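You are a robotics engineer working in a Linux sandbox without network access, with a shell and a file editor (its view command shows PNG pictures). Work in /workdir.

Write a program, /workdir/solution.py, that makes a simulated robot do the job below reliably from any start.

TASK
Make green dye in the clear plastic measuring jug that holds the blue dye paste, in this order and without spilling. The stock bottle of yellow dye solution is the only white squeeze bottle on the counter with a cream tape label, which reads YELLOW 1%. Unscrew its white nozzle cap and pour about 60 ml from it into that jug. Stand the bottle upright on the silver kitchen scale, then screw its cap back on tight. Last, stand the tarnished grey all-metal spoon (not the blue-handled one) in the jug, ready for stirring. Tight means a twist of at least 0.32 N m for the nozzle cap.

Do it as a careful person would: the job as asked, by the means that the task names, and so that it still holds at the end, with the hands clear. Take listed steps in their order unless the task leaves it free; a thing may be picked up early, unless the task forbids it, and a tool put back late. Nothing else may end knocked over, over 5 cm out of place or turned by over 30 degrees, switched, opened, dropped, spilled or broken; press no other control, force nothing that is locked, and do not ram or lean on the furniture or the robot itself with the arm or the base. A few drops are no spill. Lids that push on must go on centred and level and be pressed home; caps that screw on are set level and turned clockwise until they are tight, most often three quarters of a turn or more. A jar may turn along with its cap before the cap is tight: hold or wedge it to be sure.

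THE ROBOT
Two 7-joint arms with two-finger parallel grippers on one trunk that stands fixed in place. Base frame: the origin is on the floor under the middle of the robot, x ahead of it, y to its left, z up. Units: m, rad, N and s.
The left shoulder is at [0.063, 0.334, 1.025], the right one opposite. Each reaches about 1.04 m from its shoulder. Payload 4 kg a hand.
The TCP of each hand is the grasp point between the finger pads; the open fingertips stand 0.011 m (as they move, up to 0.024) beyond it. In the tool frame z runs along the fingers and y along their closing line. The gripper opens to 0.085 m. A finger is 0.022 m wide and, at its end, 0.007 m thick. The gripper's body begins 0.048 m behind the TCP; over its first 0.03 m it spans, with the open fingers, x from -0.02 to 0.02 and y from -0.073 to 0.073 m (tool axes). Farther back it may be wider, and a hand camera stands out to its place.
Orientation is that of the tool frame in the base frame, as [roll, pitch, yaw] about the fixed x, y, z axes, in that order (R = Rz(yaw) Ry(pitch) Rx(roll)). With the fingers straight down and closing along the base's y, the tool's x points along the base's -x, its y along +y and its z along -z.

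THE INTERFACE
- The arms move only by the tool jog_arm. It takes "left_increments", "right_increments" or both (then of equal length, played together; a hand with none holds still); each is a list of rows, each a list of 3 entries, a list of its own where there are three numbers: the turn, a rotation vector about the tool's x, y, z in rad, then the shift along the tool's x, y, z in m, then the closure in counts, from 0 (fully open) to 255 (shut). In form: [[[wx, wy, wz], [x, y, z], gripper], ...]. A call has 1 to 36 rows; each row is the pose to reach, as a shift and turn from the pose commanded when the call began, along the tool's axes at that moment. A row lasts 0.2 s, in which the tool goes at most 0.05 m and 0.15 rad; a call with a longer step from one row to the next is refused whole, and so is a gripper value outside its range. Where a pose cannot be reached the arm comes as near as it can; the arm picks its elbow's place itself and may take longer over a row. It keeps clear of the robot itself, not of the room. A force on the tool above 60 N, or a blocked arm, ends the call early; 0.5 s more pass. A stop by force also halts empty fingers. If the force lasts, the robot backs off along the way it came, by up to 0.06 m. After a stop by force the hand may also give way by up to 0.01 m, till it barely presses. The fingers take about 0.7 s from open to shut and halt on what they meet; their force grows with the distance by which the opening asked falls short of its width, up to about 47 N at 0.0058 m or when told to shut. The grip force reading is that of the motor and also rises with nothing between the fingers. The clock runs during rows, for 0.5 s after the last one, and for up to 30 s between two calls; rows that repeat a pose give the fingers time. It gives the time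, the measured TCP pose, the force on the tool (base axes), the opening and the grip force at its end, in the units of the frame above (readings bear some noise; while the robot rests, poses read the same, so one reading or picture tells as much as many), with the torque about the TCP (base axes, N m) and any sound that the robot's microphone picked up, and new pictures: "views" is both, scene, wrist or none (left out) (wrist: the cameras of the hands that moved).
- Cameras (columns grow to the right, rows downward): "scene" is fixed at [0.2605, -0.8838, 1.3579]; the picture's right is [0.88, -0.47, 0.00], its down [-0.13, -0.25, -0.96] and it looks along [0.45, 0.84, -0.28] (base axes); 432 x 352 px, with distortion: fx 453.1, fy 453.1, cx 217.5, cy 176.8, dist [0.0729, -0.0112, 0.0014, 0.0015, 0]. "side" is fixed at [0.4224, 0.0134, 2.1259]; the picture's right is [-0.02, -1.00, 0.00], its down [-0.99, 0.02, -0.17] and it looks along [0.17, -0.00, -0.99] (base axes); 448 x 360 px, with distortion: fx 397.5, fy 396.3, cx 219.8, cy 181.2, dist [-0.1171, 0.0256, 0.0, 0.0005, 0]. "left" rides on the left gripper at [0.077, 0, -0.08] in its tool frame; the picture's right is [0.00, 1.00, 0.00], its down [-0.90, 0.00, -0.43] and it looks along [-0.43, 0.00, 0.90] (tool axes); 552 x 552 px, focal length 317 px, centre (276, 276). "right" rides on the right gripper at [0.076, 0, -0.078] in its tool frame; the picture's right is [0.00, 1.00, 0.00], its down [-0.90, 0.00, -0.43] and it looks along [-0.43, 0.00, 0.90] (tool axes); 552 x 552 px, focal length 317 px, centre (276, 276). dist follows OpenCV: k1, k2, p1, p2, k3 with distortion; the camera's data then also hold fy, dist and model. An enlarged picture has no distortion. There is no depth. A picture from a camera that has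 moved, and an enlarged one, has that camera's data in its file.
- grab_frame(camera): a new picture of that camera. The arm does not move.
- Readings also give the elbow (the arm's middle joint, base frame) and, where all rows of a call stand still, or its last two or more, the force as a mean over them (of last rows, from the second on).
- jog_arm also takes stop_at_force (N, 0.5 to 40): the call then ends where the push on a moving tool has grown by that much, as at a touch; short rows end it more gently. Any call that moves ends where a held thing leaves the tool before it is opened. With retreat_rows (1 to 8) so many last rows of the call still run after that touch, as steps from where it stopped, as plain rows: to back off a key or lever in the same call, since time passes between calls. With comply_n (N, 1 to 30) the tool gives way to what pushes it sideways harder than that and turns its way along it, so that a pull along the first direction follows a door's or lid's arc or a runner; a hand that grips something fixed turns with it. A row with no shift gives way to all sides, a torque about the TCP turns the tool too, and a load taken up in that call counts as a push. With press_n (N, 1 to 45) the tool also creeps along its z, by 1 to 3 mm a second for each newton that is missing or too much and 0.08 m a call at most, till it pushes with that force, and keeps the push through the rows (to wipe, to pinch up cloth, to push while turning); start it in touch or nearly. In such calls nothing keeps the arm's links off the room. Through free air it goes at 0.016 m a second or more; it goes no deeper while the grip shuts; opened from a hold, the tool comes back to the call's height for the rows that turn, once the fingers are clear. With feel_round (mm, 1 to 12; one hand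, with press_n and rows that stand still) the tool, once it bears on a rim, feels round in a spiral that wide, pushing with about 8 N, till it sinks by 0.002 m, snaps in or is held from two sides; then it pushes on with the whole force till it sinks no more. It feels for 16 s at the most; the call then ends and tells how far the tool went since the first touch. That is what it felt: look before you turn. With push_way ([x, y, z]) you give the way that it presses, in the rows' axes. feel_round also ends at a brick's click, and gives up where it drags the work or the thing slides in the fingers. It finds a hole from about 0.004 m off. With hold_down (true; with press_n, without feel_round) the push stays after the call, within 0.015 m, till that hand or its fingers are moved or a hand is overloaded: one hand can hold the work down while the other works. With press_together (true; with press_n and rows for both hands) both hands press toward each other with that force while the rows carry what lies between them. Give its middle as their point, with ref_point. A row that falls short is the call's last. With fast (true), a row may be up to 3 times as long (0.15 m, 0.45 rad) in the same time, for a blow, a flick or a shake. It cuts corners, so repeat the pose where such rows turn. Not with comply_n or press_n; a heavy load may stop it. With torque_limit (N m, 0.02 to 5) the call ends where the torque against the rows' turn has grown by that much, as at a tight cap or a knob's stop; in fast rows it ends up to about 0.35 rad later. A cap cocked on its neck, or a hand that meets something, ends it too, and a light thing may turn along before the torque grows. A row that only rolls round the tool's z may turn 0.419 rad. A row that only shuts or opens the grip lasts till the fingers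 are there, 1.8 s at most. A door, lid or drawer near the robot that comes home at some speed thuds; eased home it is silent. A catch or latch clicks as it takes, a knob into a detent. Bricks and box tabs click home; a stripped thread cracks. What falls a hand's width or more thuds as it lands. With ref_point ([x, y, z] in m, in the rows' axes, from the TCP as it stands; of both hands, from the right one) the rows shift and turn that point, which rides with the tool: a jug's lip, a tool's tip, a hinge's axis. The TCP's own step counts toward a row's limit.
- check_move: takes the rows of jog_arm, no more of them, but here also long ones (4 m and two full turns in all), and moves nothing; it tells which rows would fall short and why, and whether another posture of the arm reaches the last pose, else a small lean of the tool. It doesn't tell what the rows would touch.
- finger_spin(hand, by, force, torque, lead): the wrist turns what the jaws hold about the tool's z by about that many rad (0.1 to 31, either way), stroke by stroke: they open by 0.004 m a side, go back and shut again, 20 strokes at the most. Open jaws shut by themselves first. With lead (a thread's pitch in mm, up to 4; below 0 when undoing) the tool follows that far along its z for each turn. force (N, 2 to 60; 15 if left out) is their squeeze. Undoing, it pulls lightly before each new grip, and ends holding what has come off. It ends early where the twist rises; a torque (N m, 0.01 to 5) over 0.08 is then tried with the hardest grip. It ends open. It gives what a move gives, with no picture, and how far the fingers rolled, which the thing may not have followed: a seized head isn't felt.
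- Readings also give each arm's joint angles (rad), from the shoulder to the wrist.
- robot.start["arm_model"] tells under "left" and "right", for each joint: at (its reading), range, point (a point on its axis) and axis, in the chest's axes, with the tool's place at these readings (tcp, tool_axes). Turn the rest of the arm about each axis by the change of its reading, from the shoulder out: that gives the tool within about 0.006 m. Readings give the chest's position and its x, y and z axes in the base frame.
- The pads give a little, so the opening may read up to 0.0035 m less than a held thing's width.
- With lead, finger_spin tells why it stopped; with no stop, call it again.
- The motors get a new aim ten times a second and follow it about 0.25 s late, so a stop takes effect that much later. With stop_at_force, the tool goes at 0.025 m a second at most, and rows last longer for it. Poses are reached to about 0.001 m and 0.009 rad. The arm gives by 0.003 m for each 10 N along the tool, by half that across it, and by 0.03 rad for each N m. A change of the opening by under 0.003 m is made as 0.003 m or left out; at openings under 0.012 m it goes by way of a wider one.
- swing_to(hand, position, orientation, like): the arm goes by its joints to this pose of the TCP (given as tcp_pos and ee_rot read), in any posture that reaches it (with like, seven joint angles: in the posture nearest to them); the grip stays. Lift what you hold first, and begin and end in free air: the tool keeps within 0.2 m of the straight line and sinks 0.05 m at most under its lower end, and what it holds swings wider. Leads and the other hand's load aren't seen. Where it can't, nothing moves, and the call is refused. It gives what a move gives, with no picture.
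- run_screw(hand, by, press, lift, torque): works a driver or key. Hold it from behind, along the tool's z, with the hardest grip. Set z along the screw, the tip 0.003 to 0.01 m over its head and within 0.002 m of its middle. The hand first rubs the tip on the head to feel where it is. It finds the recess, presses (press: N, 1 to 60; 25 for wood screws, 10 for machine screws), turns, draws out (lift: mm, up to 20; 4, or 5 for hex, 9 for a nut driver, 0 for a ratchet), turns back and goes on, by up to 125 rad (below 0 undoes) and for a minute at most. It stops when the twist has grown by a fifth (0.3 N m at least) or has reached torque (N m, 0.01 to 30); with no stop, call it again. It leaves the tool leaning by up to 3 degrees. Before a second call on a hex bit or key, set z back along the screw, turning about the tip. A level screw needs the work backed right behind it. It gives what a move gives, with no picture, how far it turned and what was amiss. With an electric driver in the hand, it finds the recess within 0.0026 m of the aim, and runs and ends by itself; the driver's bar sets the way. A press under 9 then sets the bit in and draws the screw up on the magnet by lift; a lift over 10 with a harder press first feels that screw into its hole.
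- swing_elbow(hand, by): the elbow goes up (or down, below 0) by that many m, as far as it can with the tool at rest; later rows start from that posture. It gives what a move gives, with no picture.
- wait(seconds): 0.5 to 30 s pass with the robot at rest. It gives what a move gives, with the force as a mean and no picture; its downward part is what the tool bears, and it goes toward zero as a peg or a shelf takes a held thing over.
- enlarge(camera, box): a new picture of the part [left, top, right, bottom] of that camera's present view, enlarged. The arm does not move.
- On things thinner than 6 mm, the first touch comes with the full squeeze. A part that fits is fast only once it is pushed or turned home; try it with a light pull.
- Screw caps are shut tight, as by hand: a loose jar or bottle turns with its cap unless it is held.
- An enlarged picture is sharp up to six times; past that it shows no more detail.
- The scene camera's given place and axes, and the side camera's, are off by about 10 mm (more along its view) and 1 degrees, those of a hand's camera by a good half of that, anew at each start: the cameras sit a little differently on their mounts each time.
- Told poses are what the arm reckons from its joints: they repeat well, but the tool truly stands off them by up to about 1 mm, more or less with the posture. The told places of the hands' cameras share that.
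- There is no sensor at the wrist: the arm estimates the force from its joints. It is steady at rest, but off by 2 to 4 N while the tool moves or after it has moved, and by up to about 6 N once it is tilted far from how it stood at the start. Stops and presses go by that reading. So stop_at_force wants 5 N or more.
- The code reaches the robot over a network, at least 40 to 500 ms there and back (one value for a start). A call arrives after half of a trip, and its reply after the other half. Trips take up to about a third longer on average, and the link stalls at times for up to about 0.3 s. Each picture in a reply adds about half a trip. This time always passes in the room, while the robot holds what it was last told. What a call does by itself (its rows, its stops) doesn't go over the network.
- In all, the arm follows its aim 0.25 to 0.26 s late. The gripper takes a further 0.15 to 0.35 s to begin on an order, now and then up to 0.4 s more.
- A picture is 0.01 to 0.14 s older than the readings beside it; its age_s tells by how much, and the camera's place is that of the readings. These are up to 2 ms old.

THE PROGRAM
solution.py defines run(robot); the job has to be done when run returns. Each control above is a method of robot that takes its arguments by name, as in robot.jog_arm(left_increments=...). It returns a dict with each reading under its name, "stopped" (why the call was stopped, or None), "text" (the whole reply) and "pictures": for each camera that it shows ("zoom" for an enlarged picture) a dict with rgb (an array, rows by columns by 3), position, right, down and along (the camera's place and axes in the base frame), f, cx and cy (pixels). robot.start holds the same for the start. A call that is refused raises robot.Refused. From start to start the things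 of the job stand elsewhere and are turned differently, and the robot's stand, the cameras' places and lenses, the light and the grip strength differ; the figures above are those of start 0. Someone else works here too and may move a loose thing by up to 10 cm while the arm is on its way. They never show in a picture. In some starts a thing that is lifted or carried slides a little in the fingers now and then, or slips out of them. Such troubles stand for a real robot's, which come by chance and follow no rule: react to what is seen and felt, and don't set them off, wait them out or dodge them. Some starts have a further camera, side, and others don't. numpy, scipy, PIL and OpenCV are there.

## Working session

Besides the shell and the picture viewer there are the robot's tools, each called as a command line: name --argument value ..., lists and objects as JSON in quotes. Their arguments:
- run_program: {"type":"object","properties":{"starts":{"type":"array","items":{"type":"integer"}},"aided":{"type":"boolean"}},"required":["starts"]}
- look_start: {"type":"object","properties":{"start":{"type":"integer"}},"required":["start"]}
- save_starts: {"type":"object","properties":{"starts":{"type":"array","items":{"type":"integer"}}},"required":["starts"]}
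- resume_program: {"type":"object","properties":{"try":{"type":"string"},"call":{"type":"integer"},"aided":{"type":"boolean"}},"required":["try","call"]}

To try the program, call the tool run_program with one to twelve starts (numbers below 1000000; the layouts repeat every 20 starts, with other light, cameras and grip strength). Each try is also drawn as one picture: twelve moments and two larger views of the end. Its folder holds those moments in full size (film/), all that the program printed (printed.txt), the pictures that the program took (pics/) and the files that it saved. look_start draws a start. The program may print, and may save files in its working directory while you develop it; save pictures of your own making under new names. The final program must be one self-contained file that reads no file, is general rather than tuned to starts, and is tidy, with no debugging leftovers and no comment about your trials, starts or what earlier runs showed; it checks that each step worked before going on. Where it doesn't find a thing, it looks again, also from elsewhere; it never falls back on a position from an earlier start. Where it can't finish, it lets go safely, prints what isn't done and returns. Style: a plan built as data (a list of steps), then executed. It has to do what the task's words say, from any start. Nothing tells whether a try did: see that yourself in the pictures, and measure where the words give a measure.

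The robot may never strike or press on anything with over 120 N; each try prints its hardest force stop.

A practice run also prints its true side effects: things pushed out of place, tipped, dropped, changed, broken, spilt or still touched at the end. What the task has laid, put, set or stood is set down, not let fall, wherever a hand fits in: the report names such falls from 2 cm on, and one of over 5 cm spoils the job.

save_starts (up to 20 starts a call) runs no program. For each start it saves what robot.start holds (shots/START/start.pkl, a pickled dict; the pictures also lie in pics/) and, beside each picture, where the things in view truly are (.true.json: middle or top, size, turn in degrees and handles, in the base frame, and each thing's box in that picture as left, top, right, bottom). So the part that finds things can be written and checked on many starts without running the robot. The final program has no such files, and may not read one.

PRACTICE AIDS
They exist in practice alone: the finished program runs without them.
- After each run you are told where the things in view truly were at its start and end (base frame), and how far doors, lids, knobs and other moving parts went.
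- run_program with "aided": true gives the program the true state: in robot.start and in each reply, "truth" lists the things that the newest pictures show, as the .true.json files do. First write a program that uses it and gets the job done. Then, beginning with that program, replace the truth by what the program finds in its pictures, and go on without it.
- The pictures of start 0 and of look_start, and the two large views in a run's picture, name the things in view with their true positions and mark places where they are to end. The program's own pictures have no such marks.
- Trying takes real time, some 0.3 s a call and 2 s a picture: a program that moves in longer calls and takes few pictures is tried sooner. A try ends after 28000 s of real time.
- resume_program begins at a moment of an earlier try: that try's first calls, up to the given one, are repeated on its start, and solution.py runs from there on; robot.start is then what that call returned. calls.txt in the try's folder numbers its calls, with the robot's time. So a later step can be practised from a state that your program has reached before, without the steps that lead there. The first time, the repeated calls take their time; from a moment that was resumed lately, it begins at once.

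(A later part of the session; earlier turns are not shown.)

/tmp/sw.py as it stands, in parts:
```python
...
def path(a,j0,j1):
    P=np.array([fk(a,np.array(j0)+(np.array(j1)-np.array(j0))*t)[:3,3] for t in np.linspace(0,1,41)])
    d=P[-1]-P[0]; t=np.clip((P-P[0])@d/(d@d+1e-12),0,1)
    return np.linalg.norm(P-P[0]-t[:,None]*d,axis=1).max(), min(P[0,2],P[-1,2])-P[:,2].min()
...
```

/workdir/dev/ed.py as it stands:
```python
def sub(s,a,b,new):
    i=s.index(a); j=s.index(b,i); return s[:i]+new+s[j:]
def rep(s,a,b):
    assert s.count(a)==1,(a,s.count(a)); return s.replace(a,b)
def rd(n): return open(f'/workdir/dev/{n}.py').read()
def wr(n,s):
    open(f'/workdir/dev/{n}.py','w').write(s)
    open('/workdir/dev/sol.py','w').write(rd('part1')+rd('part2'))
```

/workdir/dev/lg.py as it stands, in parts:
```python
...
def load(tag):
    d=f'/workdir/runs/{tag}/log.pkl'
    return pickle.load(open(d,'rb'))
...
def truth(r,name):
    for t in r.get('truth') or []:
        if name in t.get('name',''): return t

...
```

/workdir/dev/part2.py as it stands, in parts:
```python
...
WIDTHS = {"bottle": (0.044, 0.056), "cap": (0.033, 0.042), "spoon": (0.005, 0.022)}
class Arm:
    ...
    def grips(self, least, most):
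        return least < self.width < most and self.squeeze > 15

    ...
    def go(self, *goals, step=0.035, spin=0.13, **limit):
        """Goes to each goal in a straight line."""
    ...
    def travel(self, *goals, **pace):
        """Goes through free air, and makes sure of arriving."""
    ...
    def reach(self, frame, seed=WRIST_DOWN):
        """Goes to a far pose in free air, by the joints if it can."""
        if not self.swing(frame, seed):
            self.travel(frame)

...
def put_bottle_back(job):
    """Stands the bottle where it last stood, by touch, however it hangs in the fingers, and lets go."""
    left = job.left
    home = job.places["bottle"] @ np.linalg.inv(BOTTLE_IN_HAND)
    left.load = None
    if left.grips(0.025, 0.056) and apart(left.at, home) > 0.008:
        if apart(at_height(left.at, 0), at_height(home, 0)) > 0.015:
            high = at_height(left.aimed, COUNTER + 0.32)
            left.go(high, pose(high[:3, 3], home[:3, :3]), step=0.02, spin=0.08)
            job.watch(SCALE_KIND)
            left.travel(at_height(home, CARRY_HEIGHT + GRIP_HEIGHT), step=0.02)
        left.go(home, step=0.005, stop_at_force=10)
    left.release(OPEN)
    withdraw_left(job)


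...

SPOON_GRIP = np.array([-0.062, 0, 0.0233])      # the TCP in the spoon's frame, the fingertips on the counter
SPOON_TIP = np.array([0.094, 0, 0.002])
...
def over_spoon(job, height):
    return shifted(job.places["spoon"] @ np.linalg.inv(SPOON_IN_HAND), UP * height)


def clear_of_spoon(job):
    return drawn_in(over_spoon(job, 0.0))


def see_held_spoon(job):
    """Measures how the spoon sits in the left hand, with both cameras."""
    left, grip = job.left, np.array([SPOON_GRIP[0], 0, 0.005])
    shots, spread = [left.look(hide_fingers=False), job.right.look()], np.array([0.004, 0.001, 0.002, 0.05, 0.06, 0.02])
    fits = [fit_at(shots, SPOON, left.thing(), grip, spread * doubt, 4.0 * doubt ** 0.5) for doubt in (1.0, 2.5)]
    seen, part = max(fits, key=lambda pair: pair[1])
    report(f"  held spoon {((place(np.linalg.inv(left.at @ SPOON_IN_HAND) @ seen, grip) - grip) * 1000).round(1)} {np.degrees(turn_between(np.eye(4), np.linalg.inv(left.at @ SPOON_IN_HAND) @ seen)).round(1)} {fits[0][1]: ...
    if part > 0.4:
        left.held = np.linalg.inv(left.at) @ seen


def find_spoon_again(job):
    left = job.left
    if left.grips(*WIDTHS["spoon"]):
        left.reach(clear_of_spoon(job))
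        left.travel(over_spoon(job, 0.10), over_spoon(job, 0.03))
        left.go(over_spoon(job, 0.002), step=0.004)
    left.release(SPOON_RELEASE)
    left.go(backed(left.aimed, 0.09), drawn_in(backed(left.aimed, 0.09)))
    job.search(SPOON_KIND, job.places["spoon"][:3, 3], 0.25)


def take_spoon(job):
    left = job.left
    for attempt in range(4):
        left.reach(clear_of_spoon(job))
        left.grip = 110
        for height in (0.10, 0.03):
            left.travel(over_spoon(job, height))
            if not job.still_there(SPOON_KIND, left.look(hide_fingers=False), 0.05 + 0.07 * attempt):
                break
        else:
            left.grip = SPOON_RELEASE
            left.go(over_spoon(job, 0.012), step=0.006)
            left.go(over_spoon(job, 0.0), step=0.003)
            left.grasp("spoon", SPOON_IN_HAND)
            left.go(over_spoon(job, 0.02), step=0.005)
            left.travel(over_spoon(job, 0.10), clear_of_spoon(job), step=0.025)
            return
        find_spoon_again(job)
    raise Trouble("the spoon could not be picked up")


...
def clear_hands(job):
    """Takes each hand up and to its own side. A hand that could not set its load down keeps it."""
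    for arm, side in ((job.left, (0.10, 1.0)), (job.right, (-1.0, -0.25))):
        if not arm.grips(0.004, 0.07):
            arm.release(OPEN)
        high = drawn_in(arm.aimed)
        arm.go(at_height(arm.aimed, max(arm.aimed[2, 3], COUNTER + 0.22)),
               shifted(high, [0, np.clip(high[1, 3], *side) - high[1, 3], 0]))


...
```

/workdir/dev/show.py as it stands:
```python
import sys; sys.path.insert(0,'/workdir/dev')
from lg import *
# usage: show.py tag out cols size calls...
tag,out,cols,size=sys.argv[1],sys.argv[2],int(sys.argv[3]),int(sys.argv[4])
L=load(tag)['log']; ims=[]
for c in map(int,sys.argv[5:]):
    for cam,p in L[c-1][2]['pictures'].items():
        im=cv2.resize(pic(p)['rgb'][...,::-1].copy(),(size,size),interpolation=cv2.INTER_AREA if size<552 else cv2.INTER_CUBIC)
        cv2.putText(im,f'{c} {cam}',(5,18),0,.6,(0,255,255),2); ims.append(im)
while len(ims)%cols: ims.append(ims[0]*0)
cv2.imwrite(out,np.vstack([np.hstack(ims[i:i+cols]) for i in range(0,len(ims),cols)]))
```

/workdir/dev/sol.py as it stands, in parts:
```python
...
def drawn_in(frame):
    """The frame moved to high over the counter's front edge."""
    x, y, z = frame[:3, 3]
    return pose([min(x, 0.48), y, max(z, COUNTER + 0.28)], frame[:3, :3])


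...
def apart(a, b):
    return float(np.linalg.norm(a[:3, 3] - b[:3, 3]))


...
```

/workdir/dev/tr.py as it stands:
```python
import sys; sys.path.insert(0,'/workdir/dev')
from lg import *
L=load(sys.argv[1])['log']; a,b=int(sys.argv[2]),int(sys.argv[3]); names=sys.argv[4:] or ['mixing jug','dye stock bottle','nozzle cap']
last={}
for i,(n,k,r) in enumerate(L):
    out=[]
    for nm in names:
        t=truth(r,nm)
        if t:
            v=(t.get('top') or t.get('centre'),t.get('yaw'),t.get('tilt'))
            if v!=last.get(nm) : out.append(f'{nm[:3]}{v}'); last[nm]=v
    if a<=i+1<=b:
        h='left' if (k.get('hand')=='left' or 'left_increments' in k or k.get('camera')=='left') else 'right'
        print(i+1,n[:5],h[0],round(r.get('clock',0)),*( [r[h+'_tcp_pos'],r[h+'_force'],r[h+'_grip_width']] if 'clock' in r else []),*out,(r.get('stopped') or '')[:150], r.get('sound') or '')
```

run_program --starts '[25,29,13,30,24,16]' --aided true

```text
start 25: the program ran to its end; ended at 197 s after 111 calls; force stops 0; side effects: none; picture: runs/019_start25/film.png
truly, at the start (base frame, m): dye stock bottle middle [0.707, -0.204, 0.981], turned 115.0 degrees; plastic measuring jug middle [0.665, -0.011, 0.956], turned -149.0 degrees; kitchen scale pan top [0.748, -0.35, 0.918], turned -90.0 degrees; tarnished spoon middle [0.66, 0.378, 0.904], turned -90.0 degrees; mixing jug top [0.65, -0.02, 0.904], turned -149.0 degrees; nozzle cap middle [0.707, -0.204, 1.068], turned 115.0 degrees
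truly, at the end (base frame, m): dye stock bottle middle [0.707, -0.204, 0.981], turned 115.0 degrees; plastic measuring jug middle [0.665, -0.011, 0.956], turned -149.0 degrees; kitchen scale pan top [0.748, -0.35, 0.918], turned -90.0 degrees; tarnished spoon middle [0.655, -0.041, 0.979], turned 104.0 degrees; mixing jug top [0.65, -0.02, 0.904], turned -149.0 degrees; nozzle cap middle [0.707, -0.204, 1.068], turned 115.0 degrees; blue-handled spoon middle [0.663, 0.205, 0.906], turned 72.0 degrees; ringed tablespoon measure middle [0.698, 0.044, 0.905], turned 166.0 degrees; kitchen scale tare button middle [0.644, -0.405, 0.919], slid to -0.0 (shut 0.0, open 0.002); teaspoon measure middle [0.732, 0.065, 0.902], turned 97.0 degrees; kitchen scale middle [0.73, -0.35, 0.909], turned -90.0 degrees; spoon ring middle [0.753, 0.042, 0.912], turned to -0.0 degrees (shut -40.0, open 40.0); eighth-teaspoon measure middle [0.803, 0.06, 0.903], turned to -0.0 degrees (shut -70.0, open 70.0); half-teaspoon measure middle [0.811, -0.013, 0.902], turned 40.0 degrees
truly, parts that move: kitchen scale tare button slides from 0 (shut) to 2 (open) mm: -0 at the start, -0 to -0 on the way, -0 at the end; dial turns from 0 (shut) to 355 (open) degrees: 0 at the start, 0 to 0 on the way, 0 at the end; spoon ring turns from -40 (shut) to 40 (open) degrees: -0 at the start, -0 to -0 on the way, -0 at the end; eighth-teaspoon measure turns from -70 (shut) to 70 (open) degrees: -0 at the start, -0 to -0 on the way, -0 at the end

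start 29: the program ran to its end; ended at 227 s after 113 calls; force stops 0; side effects: none; picture: runs/019_start29/film.png
truly, at the start (base frame, m): dye stock bottle middle [0.586, -0.207, 0.981], turned -16.0 degrees; plastic measuring jug middle [0.615, -0.011, 0.956], turned -149.0 degrees; kitchen scale pan top [0.698, -0.35, 0.918], turned -90.0 degrees; tarnished spoon middle [0.592, 0.442, 0.904], turned -85.0 degrees; mixing jug top [0.6, -0.02, 0.904], turned -149.0 degrees; nozzle cap middle [0.586, -0.207, 1.068], turned -16.0 degrees; blue-handled spoon middle [0.612, 0.205, 0.906], turned 73.0 degrees; ringed tablespoon measure middle [0.648, 0.044, 0.905], turned 166.0 degrees
truly, at the end (base frame, m): dye stock bottle middle [0.586, -0.207, 0.981], turned -16.0 degrees; plastic measuring jug middle [0.615, -0.011, 0.956], turned -149.0 degrees; kitchen scale pan top [0.698, -0.35, 0.918], turned -90.0 degrees; tarnished spoon middle [0.605, -0.041, 0.979], turned 104.0 degrees; mixing jug top [0.6, -0.02, 0.904], turned -149.0 degrees; nozzle cap middle [0.586, -0.207, 1.068], turned -16.0 degrees; ringed tablespoon measure middle [0.648, 0.044, 0.905], turned 166.0 degrees; blue-handled spoon middle [0.612, 0.205, 0.906], turned 73.0 degrees; teaspoon measure middle [0.682, 0.065, 0.902], turned 97.0 degrees; spoon ring middle [0.703, 0.042, 0.912], turned to -0.0 degrees (shut -40.0, open 40.0); kitchen scale middle [0.68, -0.35, 0.909], turned -90.0 degrees; eighth-teaspoon measure middle [0.753, 0.06, 0.903], turned to -0.0 degrees (shut -70.0, open 70.0); half-teaspoon measure middle [0.761, -0.013, 0.902], turned 40.0 degrees; squeeze bottle middle [0.851, 0.181, 0.981], turned -70.0 degrees; glass measuring cup middle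 [0.744, 0.362, 0.943], turned -50.0 degrees
truly, parts that move: dial turns from 0 (shut) to 355 (open) degrees: 0 at the start, 0 to 0 on the way, 0 at the end; kitchen scale tare button slides from 0 (shut) to 2 (open) mm: -0 at the start, -0 to -0 on the way, -0 at the end; spoon ring turns from -40 (shut) to 40 (open) degrees: -0 at the start, -0 to -0 on the way, -0 at the end; eighth-teaspoon measure turns from -70 (shut) to 70 (open) degrees: -0 at the start, -0 to -0 on the way, -0 at the end

start 13: the program ran to its end; ended at 228 s after 113 calls; force stops 0; side effects: none; picture: runs/019_start13/film.png
truly, at the start (base frame, m): dye stock bottle middle [0.722, -0.159, 0.981], turned -14.0 degrees; plastic measuring jug middle [0.615, -0.011, 0.956], turned -149.0 degrees; kitchen scale pan top [0.698, -0.35, 0.918], turned -90.0 degrees; tarnished spoon middle [0.599, 0.425, 0.904], turned -112.0 degrees; mixing jug top [0.6, -0.02, 0.904], turned -149.0 degrees; blue-handled spoon middle [0.612, 0.205, 0.906], turned 73.0 degrees; nozzle cap middle [0.721, -0.159, 1.068], turned -14.0 degrees; ringed tablespoon measure middle [0.648, 0.044, 0.905], turned 166.0 degrees
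truly, at the end (base frame, m): dye stock bottle middle [0.722, -0.159, 0.981], turned -14.0 degrees; plastic measuring jug middle [0.615, -0.011, 0.956], turned -149.0 degrees; kitchen scale pan top [0.698, -0.35, 0.918], turned -90.0 degrees; tarnished spoon middle [0.605, -0.041, 0.979], turned 103.0 degrees; mixing jug top [0.6, -0.02, 0.904], turned -149.0 degrees; ringed tablespoon measure middle [0.648, 0.044, 0.905], turned 166.0 degrees; blue-handled spoon middle [0.612, 0.205, 0.906], turned 73.0 degrees; nozzle cap middle [0.721, -0.159, 1.068], turned -14.0 degrees; kitchen scale tare button middle [0.594, -0.405, 0.919], slid to -0.0 (shut 0.0, open 0.002); teaspoon measure middle [0.682, 0.065, 0.902], turned 97.0 degrees; spoon ring middle [0.703, 0.042, 0.912], turned to -0.0 degrees (shut -40.0, open 40.0); kitchen scale middle [0.68, -0.35, 0.909], turned -90.0 degrees; eighth-teaspoon measure middle [0.753, 0.06, 0.903], turned to -0.0 degrees (shut -70.0, open 70.0); half-teaspoon measure middle [0.761, -0.013, 0.902], turned 40.0 degrees; squeeze bottle middle [0.851, 0.181, 0.981], turned -70.0 degrees; glass measuring cup middle [0.744, 0.362, 0.943], turned -50.0 degrees
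truly, parts that move: kitchen scale tare button slides from 0 (shut) to 2 (open) mm: -0 at the start, -0 to -0 on the way, -0 at the end; dial turns from 0 (shut) to 355 (open) degrees: 0 at the start, 0 to 0 on the way, 0 at the end; spoon ring turns from -40 (shut) to 40 (open) degrees: -0 at the start, -0 to -0 on the way, -0 at the end; eighth-teaspoon measure turns from -70 (shut) to 70 (open) degrees: -0 at the start, -0 to -0 on the way, -0 at the end

start 30: the program ran to its end; ended at 183 s after 87 calls; force stops 0; side effects: old spoon is still touched; picture: runs/019_start30/film.png
truly, at the start (base frame, m): dye stock bottle middle [0.66, -0.105, 0.981], turned 6.0 degrees; plastic measuring jug middle [0.665, 0.039, 0.956], turned -149.0 degrees; kitchen scale pan top [0.748, -0.3, 0.918], turned -90.0 degrees; tarnished spoon middle [0.644, 0.469, 0.904], turned -63.0 degrees; mixing jug top [0.65, 0.03, 0.904], turned -149.0 degrees; nozzle cap middle [0.66, -0.105, 1.068], turned 6.0 degrees
truly, at the end (base frame, m): dye stock bottle middle [0.66, -0.105, 0.981], turned 6.0 degrees; plastic measuring jug middle [0.665, 0.039, 0.956], turned -149.0 degrees; kitchen scale pan top [0.748, -0.3, 0.918], turned -90.0 degrees; tarnished spoon middle [0.64, 0.468, 0.911], turned -39.0 degrees; mixing jug top [0.65, 0.03, 0.904], turned -149.0 degrees; nozzle cap middle [0.66, -0.105, 1.068], turned 6.0 degrees; glass measuring cup middle [0.794, 0.412, 0.943], turned -50.0 degrees; blue-handled spoon middle [0.662, 0.255, 0.906], turned 73.0 degrees; dye jar middle [0.902, 0.4, 0.927], turned -34.0 degrees; dye jar lid middle [0.902, 0.4, 0.951], turned -34.0 degrees; kitchen scale tare button middle [0.644, -0.355, 0.919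], slid to -0.0 (shut 0.0, open 0.002); dye jar middle [0.926, 0.477, 0.927], turned -26.0 degrees; dye jar lid middle [0.926, 0.477, 0.951], turned -26.0 degrees; dye jar middle [0.894, 0.69, 0.927], turned -45.0 degrees; dye jar middle [0.929, 0.625, 0.927], turned -57.0 degrees; kitchen scale middle [0.73, -0.3, 0.909], turned -90.0 degrees
truly, parts that move: kitchen scale tare button slides from 0 (shut) to 2 (open) mm: -0 at the start, -0 to -0 on the way, -0 at the end; dial turns from 0 (shut) to 355 (open) degrees: 0 at the start, 0 to 0 on the way, 0 at the end; eighth-teaspoon measure turns from -70 (shut) to 70 (open) degrees: -0 at the start, -0 to -0 on the way, -0 at the end; spoon ring turns from -40 (shut) to 40 (open) degrees: -0 at the start, -0 to -0 on the way, -0 at the end
Traceback (most recent call last):
  File "/workdir/dev/wrap.py", line 29, in run
    try: (main or sol.run)(p)
         ~~~~~~~~~~~~~~~~~^^^
  File "/workdir/dev/exp2.py", line 30, in main
    take_spoon(job); stand_spoon(job); clear_hands(job)
    ~~~~~~~~~~^^^^^
  File "/workdir/dev/sol.py", line 1331, in take_spoon
    left.grasp("spoon", SPOON_IN_HAND)
    ~~~~~~~~~~^^^^^^^^^^^^^^^^^^^^^^^^
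  File "/workdir/dev/sol.py", line 712, in grasp
    self.play([self.aimed])
    ~~~~~~~~~^^^^^^^^^^^^^^
  File "/workdir/dev/sol.py", line 663, in play
    reply = self.call("jog_arm", part[-1], **{f"{self.hand}_increments": rows}, views="none", **limit)
  File "/workdir/dev/sol.py", line 621, in call
    raise arm.slip()
sol.Slipped: the spoon has slipped

start 24: the program ran to its end; ended at 192 s after 113 calls; force stops 0; side effects: none; picture: runs/019_start24/film.png
truly, at the start (base frame, m): dye stock bottle middle [0.59, -0.154, 0.981], turned 150.0 degrees; plastic measuring jug middle [0.565, -0.011, 0.956], turned -149.0 degrees; kitchen scale pan top [0.648, -0.35, 0.918], turned -90.0 degrees; tarnished spoon middle [0.526, 0.515, 0.904], turned -94.0 degrees; mixing jug top [0.55, -0.02, 0.904], turned -149.0 degrees; nozzle cap middle [0.59, -0.154, 1.068], turned 150.0 degrees; blue-handled spoon middle [0.562, 0.205, 0.906], turned 73.0 degrees; ringed tablespoon measure middle [0.598, 0.044, 0.905], turned 166.0 degrees; teaspoon measure middle [0.632, 0.065, 0.902], turned 97.0 degrees; kitchen scale tare button middle [0.544, -0.405, 0.919], slid to -0.0 (shut 0.0, open 0.002)
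truly, at the end (base frame, m): dye stock bottle middle [0.59, -0.154, 0.981], turned 150.0 degrees; plastic measuring jug middle [0.565, -0.011, 0.956], turned -149.0 degrees; kitchen scale pan top [0.648, -0.35, 0.918], turned -90.0 degrees; tarnished spoon middle [0.555, -0.04, 0.979], turned 104.0 degrees; mixing jug top [0.55, -0.02, 0.904], turned -149.0 degrees; nozzle cap middle [0.59, -0.154, 1.068], turned 150.0 degrees; ringed tablespoon measure middle [0.598, 0.044, 0.905], turned 166.0 degrees; blue-handled spoon middle [0.562, 0.205, 0.906], turned 73.0 degrees; teaspoon measure middle [0.632, 0.065, 0.902], turned 97.0 degrees; spoon ring middle [0.653, 0.042, 0.912], turned to -0.0 degrees (shut -40.0, open 40.0); kitchen scale tare button middle [0.544, -0.405, 0.919], slid to -0.0 (shut 0.0, open 0.002); eighth-teaspoon measure middle [0.703, 0.06, 0.903], turned to -0.0 degrees (shut -70.0, open 70.0); kitchen scale middle [0.63, -0.35, 0.909], turned -90.0 degrees; half-teaspoon measure middle [0.711, -0.013, 0.902], turned 40.0 degrees; squeeze bottle middle [0.801, 0.181, 0.981], turned -70.0 degrees; glass measuring cup middle [0.694, 0.362, 0.943], turned -50.0 degrees
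truly, parts that move: kitchen scale tare button slides from 0 (shut) to 2 (open) mm: -0 at the start, -0 to -0 on the way, -0 at the end; dial turns from 0 (shut) to 355 (open) degrees: 0 at the start, 0 to 0 on the way, 0 at the end; spoon ring turns from -40 (shut) to 40 (open) degrees: -0 at the start, -0 to -0 on the way, -0 at the end; eighth-teaspoon measure turns from -70 (shut) to 70 (open) degrees: -0 at the start, -0 to -0 on the way, -0 at the end

start 16: the program ran to its end; ended at 188 s after 111 calls; force stops 0; side effects: none; picture: runs/019_start16/film.png
truly, at the start (base frame, m): dye stock bottle middle [0.665, -0.163, 0.981], turned 173.0 degrees; plastic measuring jug middle [0.665, -0.011, 0.956], turned -149.0 degrees; kitchen scale pan top [0.748, -0.35, 0.918], turned -90.0 degrees; tarnished spoon middle [0.66, 0.378, 0.904], turned -90.0 degrees; mixing jug top [0.65, -0.02, 0.904], turned -149.0 degrees; nozzle cap middle [0.665, -0.163, 1.068], turned 173.0 degrees; blue-handled spoon middle [0.662, 0.205, 0.906], turned 73.0 degrees; ringed tablespoon measure middle [0.698, 0.044, 0.905], turned 166.0 degrees
truly, at the end (base frame, m): dye stock bottle middle [0.665, -0.163, 0.981], turned 173.0 degrees; plastic measuring jug middle [0.665, -0.011, 0.956], turned -149.0 degrees; kitchen scale pan top [0.748, -0.35, 0.918], turned -90.0 degrees; tarnished spoon middle [0.655, -0.041, 0.979], turned 104.0 degrees; mixing jug top [0.65, -0.02, 0.904], turned -149.0 degrees; nozzle cap middle [0.665, -0.163, 1.068], turned 173.0 degrees; blue-handled spoon middle [0.667, 0.203, 0.906], turned 69.0 degrees; ringed tablespoon measure middle [0.698, 0.044, 0.905], turned 166.0 degrees; kitchen scale tare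 button middle [0.644, -0.405, 0.919], slid to -0.0 (shut 0.0, open 0.002); teaspoon measure middle [0.732, 0.065, 0.902], turned 97.0 degrees; kitchen scale middle [0.73, -0.35, 0.909], turned -90.0 degrees; spoon ring middle [0.753, 0.042, 0.912], turned to -0.0 degrees (shut -40.0, open 40.0); eighth-teaspoon measure middle [0.803, 0.06, 0.903], turned to -0.0 degrees (shut -70.0, open 70.0); half-teaspoon measure middle [0.811, -0.013, 0.902], turned 40.0 degrees
truly, parts that move: kitchen scale tare button slides from 0 (shut) to 2 (open) mm: -0 at the start, -0 to -0 on the way, -0 at the end; dial turns from 0 (shut) to 355 (open) degrees: 0 at the start, 0 to 0 on the way, 0 at the end; eighth-teaspoon measure turns from -70 (shut) to 70 (open) degrees: -0 at the start, -0 to -0 on the way, -0 at the end; spoon ring turns from -40 (shut) to 40 (open) degrees: -0 at the start, -0 to -0 on the way, -0 at the end
```

```bash
cd /workdir/runs; for s in 25 29 13 30 24 16; do echo "-- $s"; grep -h "TRIAL\|held spoon\|spoon stands\|refus\|missed" 019_start$s/lines.txt | cut -c1-120; done; cd ../dev; python tr.py 019_start30 22 87 tarnished | grep tar | cut -c1-200
```

```text
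-- 25
 31   100  TRIAL -0.045 0 ok z 0.923 0.9238 w 0.0144 0.0144 F 50.0
 41   112  TRIAL -0.035 0 ok z 0.9229 0.924 w 0.0127 0.0127 F 49.8
 51   124  TRIAL -0.035 0.002 ok z 0.9249 0.9249 w 0.0127 0.012 F 49.4
 59   132  TRIAL -0.045 0.002 FAIL z 0.9253 0.9285 w 0.0
 67   141  TRIAL -0.035 0.0035 FAIL z 0.9268 0.929 w 0.0
 75   149  TRIAL -0.045 0.003 FAIL z 0.9261 0.9288 w 0.0
 96   180  held spoon [ 3.5 -0.2 -1.4] [ 2.8  0.4 -0.2] 0.63 0.64 width 0.0137
 99   183  held spoon [ 4.5  0.2 -2.2] [-2.9  0.6 -0.7] 0.56 0.56 width 0.0137
102   185  held spoon [ 3.7 -0.1 -2.5] [-1.9  0.5 -0.6] 0.51 0.51 width 0.0137
107   191  spoon stands [0.64  0.013 0.901] [-0.16  0.61 -0.78] 0.63
-- 29
 31   105  TRIAL -0.045 0 ok z 0.9232 0.9244 w 0.0148 0.014 F 46.7
 41   120  TRIAL -0.035 0 ok z 0.9235 0.9244 w 0.0129 0.0129 F 46.7
 51   134  TRIAL -0.035 0.002 ok z 0.9255 0.9254 w 0.0133 0.0133 F 46.8
 61   148  TRIAL -0.045 0.002 ok z 0.9251 0.9252 w 0.0148 0.0148 F 46.9
 69   158  TRIAL -0.035 0.0035 FAIL z 0.9262 0.9297 w 0.0
 77   170  TRIAL -0.045 0.003 FAIL z 0.9269 0.9291 w 0.0
 98   205  held spoon [ 3.5  0.7 -2.2] [ 1.6  3.4 -1.5] 0.58 0.57 width 0.0137
101   209  held spoon [ 3.1  0.6 -2.5] [-4.   3.9 -1.3] 0.60 0.54 width 0.0137
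104   212  held spoon [ 2.2  0.6 -6.7] [-0.5  3.8 -1. ] 0.55 0.55 width 0.0137
109   219  spoon stands [0.592 0.015 0.903] [-0.15  0.62 -0.77] 0.68
-- 13
 31   105  TRIAL -0.045 0 ok z 0.9234 0.9242 w 0.0139 0.0139 F 51.3
 41   120  TRIAL -0.035 0 ok z 0.9234 0.9242 w 0.0127 0.0127 F 51.2
 51   134  TRIAL -0.035 0.002 ok z 0.9252 0.9251 w 0.0127 0.0127 F 50.7
 61   149  TRIAL -0.045 0.002 ok z 0.9253 0.9254 w 0.0144 0.0144 F 50.7
 69   159  TRIAL -0.035 0.0035 FAIL z 0.9269 0.9297 w 0.0
 77   170  TRIAL -0.045 0.003 FAIL z 0.9266 0.9292 w 0.0
 98   205  held spoon [-1.5  1.8 -2.5] [3.1 0.2 0.8] 0.67 0.69 width 0.0132
101   209  held spoon [ 1.   1.1 -5.8] [-1.5 -1.4  0.3] 0.55 0.55 width 0.0132
104   212  held spoon [-0.2  1.2 -5.1] [ 0.  -1.4  0.4] 0.56 0.56 width 0.0132
109   220  spoon stands [0.592 0.014 0.905] [-0.14  0.62 -0.77] 0.69
-- 30
 31   105  TRIAL -0.045 0 ok z 0.9231 0.9244 w 0.0148 0.0148 F 50.6
 41   120  TRIAL -0.035 0 ok z 0.9233 0.9242 w 0.0131 0.0131 F 50.9
 51   135  TRIAL -0.035 0.002 ok z 0.925 0.9255 w 0.0131 0.0131 F 50.5
 59   145  TRIAL -0.045 0.002 FAIL z 0.9252 0.9282 w 0.0
 67   156  TRIAL -0.035 0.0035 FAIL z 0.9266 0.9288 w 0.0
 75   166  TRIAL -0.045 0.003 FAIL z 0.9265 0.9274 w 0.0
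-- 24
 31    96  TRIAL -0.045 0 ok z 0.923 0.9241 w 0.0141 0.0141 F 40.9
 41   108  TRIAL -0.035 0 ok z 0.9234 0.9242 w 0.0123 0.0123 F 40.7
 51   119  TRIAL -0.035 0.002 ok z 0.9251 0.9251 w 0.0128 0.0128 F 40.9
 61   131  TRIAL -0.045 0.002 ok z 0.9248 0.9249 w 0.0143 0.0143 F 40.8
 69   138  TRIAL -0.035 0.0035 FAIL z 0.9268 0.9296 w 0.0
 77   147  TRIAL -0.045 0.003 FAIL z 0.9266 0.929 w 0.0
 98   176  held spoon [-1.5 -0.3 -2.1] [ 3.7  1.1 -0.1] 0.66 0.66 width 0.0132
101   179  held spoon [-3.  -0.4 -1.7] [5.  1.6 0.3] 0.52 0.52 width 0.0123
104   181  held spoon [-4.7 -0.2 -2.3] [ 1.4  0.1 -0.1] 0.52 0.51 width 0.0123
109   186  spoon stands [0.541 0.015 0.905] [-0.16  0.62 -0.77] 0.61
-- 16
 31    95  TRIAL -0.045 0 ok z 0.923 0.924 w 0.014 0.014 F 50.6
 41   106  TRIAL -0.035 0 ok z 0.9234 0.9241 w 0.0127 0.0127 F 50.6
 51   118  TRIAL -0.035 0.002 ok z 0.9253 0.9253 w 0.0127 0.0127 F 50.4
 59   126  TRIAL -0.045 0.002 FAIL z 0.9252 0.929 w 0.0
 67   134  TRIAL -0.035 0.0035 FAIL z 0.9265 0.9296 w 0.0
 75   142  TRIAL -0.045 0.003 FAIL z 0.9258 0.929 w 0.0
 96   172  held spoon [-4.4 -0.7 -2.3] [1.8 1.7 0.1] 0.67 0.65 width 0.0127
 99   175  held spoon [-2.6 -0.2 -3.5] [-5.4  1.6 -0.2] 0.57 0.57 width 0.0127
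102   177  held spoon [-2.7 -0.4 -3.7] [-5.9  1.1 -0.1] 0.54 0.54 width 0.0127
107   182  spoon stands [0.643 0.016 0.905] [-0.15  0.63 -0.76] 0.68
29 jog_a l 101 [0.6207, 0.5115, 0.9244] [0.5, 0.8, 0.7] 0.0148 tar([0.644, 0.469, 0.904], -62.0, 0)  
30 jog_a l 103 [0.6206, 0.5118, 0.9541] [1.4, 0.4, -0.3] 0.0148 tar([0.644, 0.469, 0.934], -62.0, 0)  
31 jog_a l 105 [0.6211, 0.5113, 0.9241] [0.5, 1.2, 0.5] 0.0148 tar([0.644, 0.468, 0.905], -62.0, 0)  
32 jog_a l 107 [0.6211, 0.5114, 0.9244] [0.5, 1.3, 0.9] 0.0353 tar([0.644, 0.468, 0.904], -62.0, 0)  
40 jog_a l 118 [0.6255, 0.5011, 0.9538] [0.0, 1.0, -0.6] 0.0131 tar([0.644, 0.468, 0.934], -62.0, 0)  
41 jog_a l 120 [0.6256, 0.5018, 0.9241] [0.1, 1.9, 0.8] 0.0131 tar([0.644, 0.469, 0.905], -62.0, 0)  
42 jog_a l 122 [0.6255, 0.5019, 0.9241] [0.0, 2.1, 0.6] 0.0356 tar([0.644, 0.469, 0.904], -62.0, 0)  
49 jog_a l 130 [0.6246, 0.5015, 0.9255] [1.2, 0.2, 2.1] 0.0131 tar([0.643, 0.469, 0.904], -61.0, 0)  
50 jog_a l 133 [0.6245, 0.5011, 0.9532] [0.9, 0.0, -3.0] 0.0131 tar([0.643, 0.468, 0.932], -61.0, 0)  
51 jog_a l 135 [0.6239, 0.5013, 0.9266] [-0.8, 0.1, 1.1] 0.0131 tar([0.642, 0.468, 0.905], -61.0, 0)  
52 jog_a l 136 [0.6244, 0.5015, 0.9264] [0.6, 0.0, 0.7] 0.0347 tar([0.643, 0.468, 0.904], -61.0, 0)  
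59 jog_a l 145 [0.6185, 0.5106, 0.9282] [1.5, 1.3, 4.6] 0.0 tar([0.641, 0.467, 0.904], -52.0, 1)  
60 jog_a l 147 [0.6183, 0.5105, 0.9283] [2.1, 1.2, -0.2] 0.0347 tar([0.64, 0.466, 0.904], -50.0, 1)  
67 jog_a l 156 [0.6141, 0.4949, 0.9288] [0.6, 2.1, 3.6] 0.0 tar([0.639, 0.466, 0.904], -49.0, 1)  
68 jog_a l 158 [0.6141, 0.4948, 0.9265] [0.3, 2.1, 1.8] 0.0347 tar([0.638, 0.465, 0.904], -48.0, 1)  
75 jog_a l 166 [0.6055, 0.4991, 0.9274] [-0.6, 3.0, 3.6] 0.0 tar([0.638, 0.465, 0.904], -45.0, 2)  
76 jog_a l 168 [0.6056, 0.4992, 0.9266] [1.0, 1.8, 1.5] 0.0347 tar([0.638, 0.466, 0.904], -46.0, 1)  
87 jog_a l 183 [0.6085, 0.4957, 0.9322] [-2.4, 0.1, 12.0] 0.0029 tar([0.64, 0.468, 0.911], -39.0, 54)  
```

```bash
cd /workdir/dev; python tr.py 019_start30 76 87 tarnished | cut -c1-200; tail -8 ../runs/019_start30/lines.txt; python tr.py 019_start16 22 111 blue-h | grep blu | cut -c1-200; python /tmp/sg.py | grep "^019_start\(30\|16\)"; python show.py 019_start30 /workdir/m.png 3 552 26 82 84; python - <<'EOF'
import sys; sys.path.insert(0,'/workdir/dev')
from lg import *
L=load('019_start30')['log']
for c in (26,55,63,84,87): print(c,truth(L[c-1][2],'tarnished'))
EOF
```

```text
76 jog_a l 168 [0.6056, 0.4992, 0.9266] [1.0, 1.8, 1.5] 0.0347 tar([0.638, 0.466, 0.904], -46.0, 1)  
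77 jog_a l 169 [0.605, 0.4991, 1.0035] [0.2, 2.2, 0.8] 0.0347  
78 grab_ l 0  
79 jog_a l 172 [0.4795, 0.4969, 1.1798] [1.9, 0.6, 0.3] 0.0347  
80 swing l 174 [0.4798, 0.4938, 1.1805] [1.2, 1.6, 0.6] 0.0347  
81 jog_a l 176 [0.6097, 0.4942, 1.0236] [0.8, 2.2, -0.3] 0.0488  
82 grab_ l 0  
83 jog_a l 178 [0.6091, 0.4927, 0.9534] [0.4, 1.6, 0.3] 0.0488  
84 grab_ l 0  
85 jog_a l 180 [0.608, 0.4948, 0.935] [0.1, 0.5, -0.1] 0.0347  
86 jog_a l 182 [0.6082, 0.4948, 0.9231] [-0.2, 0.3, -1.2] 0.0347  
87 jog_a l 183 [0.6085, 0.4957, 0.9322] [-2.4, 0.1, 12.0] 0.0029 tar([0.64, 0.468, 0.911], -39.0, 54)  
 67   156  TRIAL -0.035 0.0035 FAIL z 0.9266 0.9288 w 0.0
 70   159  spoon near [0.6367 0.4647] 0.83
 72   161  spoon near [0.6355 0.4657] 0.77
 75   166  TRIAL -0.045 0.003 FAIL z 0.9265 0.9274 w 0.0
 78   169  spoon near [0.6368 0.465 ] 0.81
 82   176  spoon near [0.6376 0.4642] 0.83
 84   178  spoon near [0.6359 0.4661] 0.75
rss 719 MB cpu 18
67 jog_a l 134 [0.6714, 0.4139, 0.9296] [-0.2, -0.1, 3.9] 0.0 blu([0.663, 0.205, 0.906], 72.0, 0)  
75 jog_a l 142 [0.6791, 0.4227, 0.929] [-1.2, -0.4, 5.7] 0.0 blu([0.667, 0.203, 0.906], 69.0, 0)  
019_start16 29 z 0.923 0.924 w 0.0352 0.014 F 50.6 bottleF nan fz 2.0 3.1 off [-45.6  -1.2] yawerr -0.8 lean [ 0.   -0.09] tilt 0
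019_start16 39 z 0.9234 0.9241 w 0.0352 0.0127 F 50.9 bottleF nan fz 2.7 3.5 off [-35.9  -1.7] yawerr -0.3 lean [ 0.   -0.09] tilt 0
019_start16 49 z 0.9253 0.9253 w 0.0352 0.0127 F 50.9 bottleF nan fz 2.5 2.7 off [-36.8  -1.5] yawerr -0.1 lean [-0.   -0.21] tilt 0
019_start16 59 z 0.9252 0.929 w 0.0352 0.0 F 41.2 bottleF nan fz 2.8 4.9 off [-46.4  -2.1] yawerr -0.1 lean [ 0.11 -0.09] tilt 0
019_start16 67 z 0.9265 0.9296 w 0.0348 0.0 F 40.9 bottleF nan fz 1.9 3.9 off [-36.9  -1.2] yawerr -0.6 lean [0.   0.09] tilt 0
019_start16 75 z 0.9258 0.929 w 0.0348 0.0 F 40.9 bottleF nan fz 2.6 5.7 off [-45.7  -1.7] yawerr -0.6 lean [-0.11 -0.03] tilt 0
019_start16 87 z 0.923 0.924 w 0.0348 0.0133 F 51.2 bottleF nan fz 2.2 3.6 off [-41.7  -1.3] yawerr -1.2 lean [0.11 0.03] tilt 0
019_start30 29 z 0.9231 0.9244 w 0.0353 0.0148 F 50.4 bottleF nan fz -0.4 0.7 off [-48.5   1.2] yawerr 0.3 lean [-0.11 -0.09] tilt 0
019_start30 39 z 0.9233 0.9242 w 0.0353 0.0131 F 51.1 bottleF nan fz -0.6 1.5 off [-38.1   1. ] yawerr -0.1 lean [0.   0.03] tilt 0
019_start30 49 z 0.925 0.9255 w 0.0353 0.0131 F 50.6 bottleF nan fz 1.7 2.1 off [-37.7   1.9] yawerr 0.4 lean [ 0.   -0.21] tilt 0
019_start30 59 z 0.9252 0.9282 w 0.0347 0.0 F 40.4 bottleF nan fz 1.3 4.6 off [-48.9   0.9] yawerr -0.1 lean [-0.   -0.09] tilt 1
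019_start30 67 z 0.9266 0.9288 w 0.0347 0.0 F 40.8 bottleF nan fz 0.6 3.6 off [-38.8   1.9] yawerr -0.4 lean [-0.11 -0.09] tilt 1
019_start30 75 z 0.9265 0.9274 w 0.0347 0.0 F 41.0 bottleF nan fz 0.6 3.6 off [-47.1   1.2] yawerr 0.4 lean [-0.23 -0.21] tilt 2
019_start30 87 z 0.9231 0.9322 w 0.0347 0.0029 F 44.8 bottleF nan fz -1.2 12.0 off [-41.4   1. ] yawerr 0.6 lean [ 0.   -0.02] tilt 54
26 {'name': 'tarnished spoon', 'centre': [0.644, 0.469, 0.904], 'size': [0.188, 0.039, 0.009], 'yaw': -63.0, 'tilt': 0, 'foot_top_z': [0.9, 0.909]}
55 {'name': 'tarnished spoon', 'centre': [0.643, 0.468, 0.904], 'size': [0.188, 0.039, 0.009], 'yaw': -61.0, 'tilt': 0, 'foot_top_z': [0.9, 0.909]}
63 {'name': 'tarnished spoon', 'centre': [0.64, 0.466, 0.904], 'size': [0.188, 0.039, 0.009], 'yaw': -50.0, 'tilt': 1, 'foot_top_z': [0.898, 0.91]}
84 {'name': 'tarnished spoon', 'centre': [0.638, 0.466, 0.904], 'size': [0.188, 0.039, 0.009], 'yaw': -46.0, 'tilt': 1, 'foot_top_z': [0.897, 0.91]}
87 {'name': 'tarnished spoon', 'centre': [0.64, 0.468, 0.911], 'size': [0.188, 0.039, 0.009], 'yaw': -39.0, 'tilt': 54, 'foot_top_z': [0.882, 0.941]}
numpy/_core/fromnumeric.py:3860: RuntimeWarning: Mean of empty slice.
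  return _methods._mean(a, axis=axis, dtype=dtype,
numpy/_core/_methods.py:144: RuntimeWarning: invalid value encountered in scalar divide
  ret = ret.dtype.type(ret / rcount)
```

View /workdir/m.png

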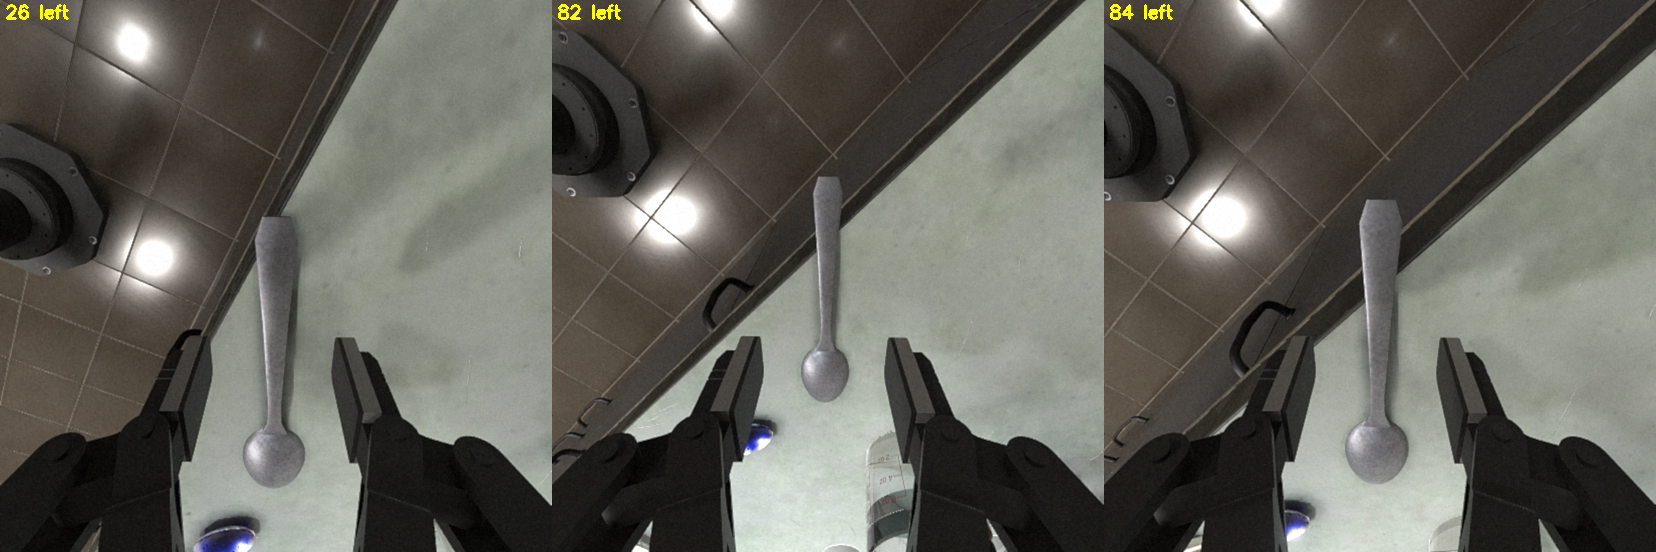

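```bash
cd /workdir/dev; python - <<'EOF'
from ed import *
s=rd('part2')
s=rep(s,'''SPOON_GRIP = np.array([-0.062, 0, 0.0233])      # the TCP in the spoon's frame, the fingertips on the counter''',
'''SPOON_GRIP = np.array([-0.038, 0, 0.0240])      # the TCP in the spoon's frame: on the handle's arch, tips on the counter''')
s=rep(s,'''            left.go(over_spoon(job, 0.0), step=0.003)''','''            left.go(over_spoon(job, -0.0013), step=0.003)''')
s=rep(s,'''    if left.grips(*WIDTHS["spoon"]):
        left.reach(clear_of_spoon(job))
        left.travel(over_spoon(job, 0.10), over_spoon(job, 0.03))
        left.go(over_spoon(job, 0.002), step=0.004)
''','''    left.load = None
    if left.grips(0.001, 0.03) and apart(left.at, over_spoon(job, 0.0)) > 0.015:
        left.go(drawn_in(left.aimed))
        left.reach(clear_of_spoon(job))
        left.travel(over_spoon(job, 0.10))
        left.go(over_spoon(job, 0.0), step=0.004, stop_at_force=5)
''')
s=rep(s,"np.array([0.004, 0.001, 0.002, 0.05, 0.06, 0.02])","np.array([0.004, 0.001, 0.001, 0.05, 0.06, 0.02])")
s=rep(s,"if not arm.grips(0.004, 0.07):","if not arm.grips(0.001, 0.07):")
wr('part2',s)
EOF
sed -n '/^def find_spoon_again/,/^def take_spoon/p' part2.py; python mock.py | cut -c1-150 | sed -n '1p;6,7p;15p'; cat > ../solution.py <<'EOF'
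import sys; sys.path.insert(0,'/workdir/dev')
import wrap
def run(robot): wrap.run(robot,quiet=True)
EOF
```

```text
def find_spoon_again(job):
    left = job.left
    left.load = None
    if left.grips(0.001, 0.03) and apart(left.at, over_spoon(job, 0.0)) > 0.015:
        left.go(drawn_in(left.aimed))
        left.reach(clear_of_spoon(job))
        left.travel(over_spoon(job, 0.10))
        left.go(over_spoon(job, 0.0), step=0.004, stop_at_force=5)
    left.release(SPOON_RELEASE)
    left.go(backed(left.aimed, 0.09), drawn_in(backed(left.aimed, 0.09)))
    job.search(SPOON_KIND, job.places["spoon"][:3, 3], 0.25)


def take_spoon(job):
plain 117 |  {'left': [0.48, 0.1, 1.18], 'right': [0.4, -0.25, 1.18]} {'left': 0, 'right': 0}
spoon 128 | stopped: the spoon has / look for the spoon / done, with about 60 ml {'left': [0.48, 0.1, 1.18], 'right': [0.4, -0.25, 1.18]} {'left': 0, 
spoon2 129 | stopped: the spoon has / look for the spoon / done, with about 60 ml {'left': [0.48, 0.1, 1.18], 'right': [0.4, -0.25, 1.18]} {'left': 0,
fail stand the spoon 4 121 | stopped: test / not done: stand the sp {'left': [0.4, 0.38, 1.18], 'right': [0.4, -0.25, 1.18]} {'left': 0, 'right': 0}
```

```bash
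cd /workdir; ls; ls dev; cat solution.py; cat dev/ed.py; wc dev/part1.py dev/part2.py
```

```text
dev
m.png
m2.png
m_left.png
m_right.png
m_scene.png
m_side.png
pics
runs
shots
solution.py
start0
__pycache__
cal.py
cal2.py
clear.py
data.py
ed.py
exp.py
exp2.py
kin.py
lg.py
lib0.py
mock.py
mont.py
part1.py
part1_v16.py
part1_v18.py
part2.py
part2_v16.py
part2_v18.py
show.py
sol.py
surv.py
t1.py
t2.py
t3.py
tr.py
wrap.py
import sys; sys.path.insert(0,'/workdir/dev')
import wrap
def run(robot): wrap.run(robot,quiet=True)
def sub(s,a,b,new):
    i=s.index(a); j=s.index(b,i); return s[:i]+new+s[j:]
def rep(s,a,b):
    assert s.count(a)==1,(a,s.count(a)); return s.replace(a,b)
def rd(n): return open(f'/workdir/dev/{n}.py').read()
def wr(n,s):
    open(f'/workdir/dev/{n}.py','w').write(s)
    open('/workdir/dev/sol.py','w').write(rd('part1')+rd('part2'))
  574  3563 27681 dev/part1.py
  882  4338 39051 dev/part2.py
 1456  7901 66732 total
```

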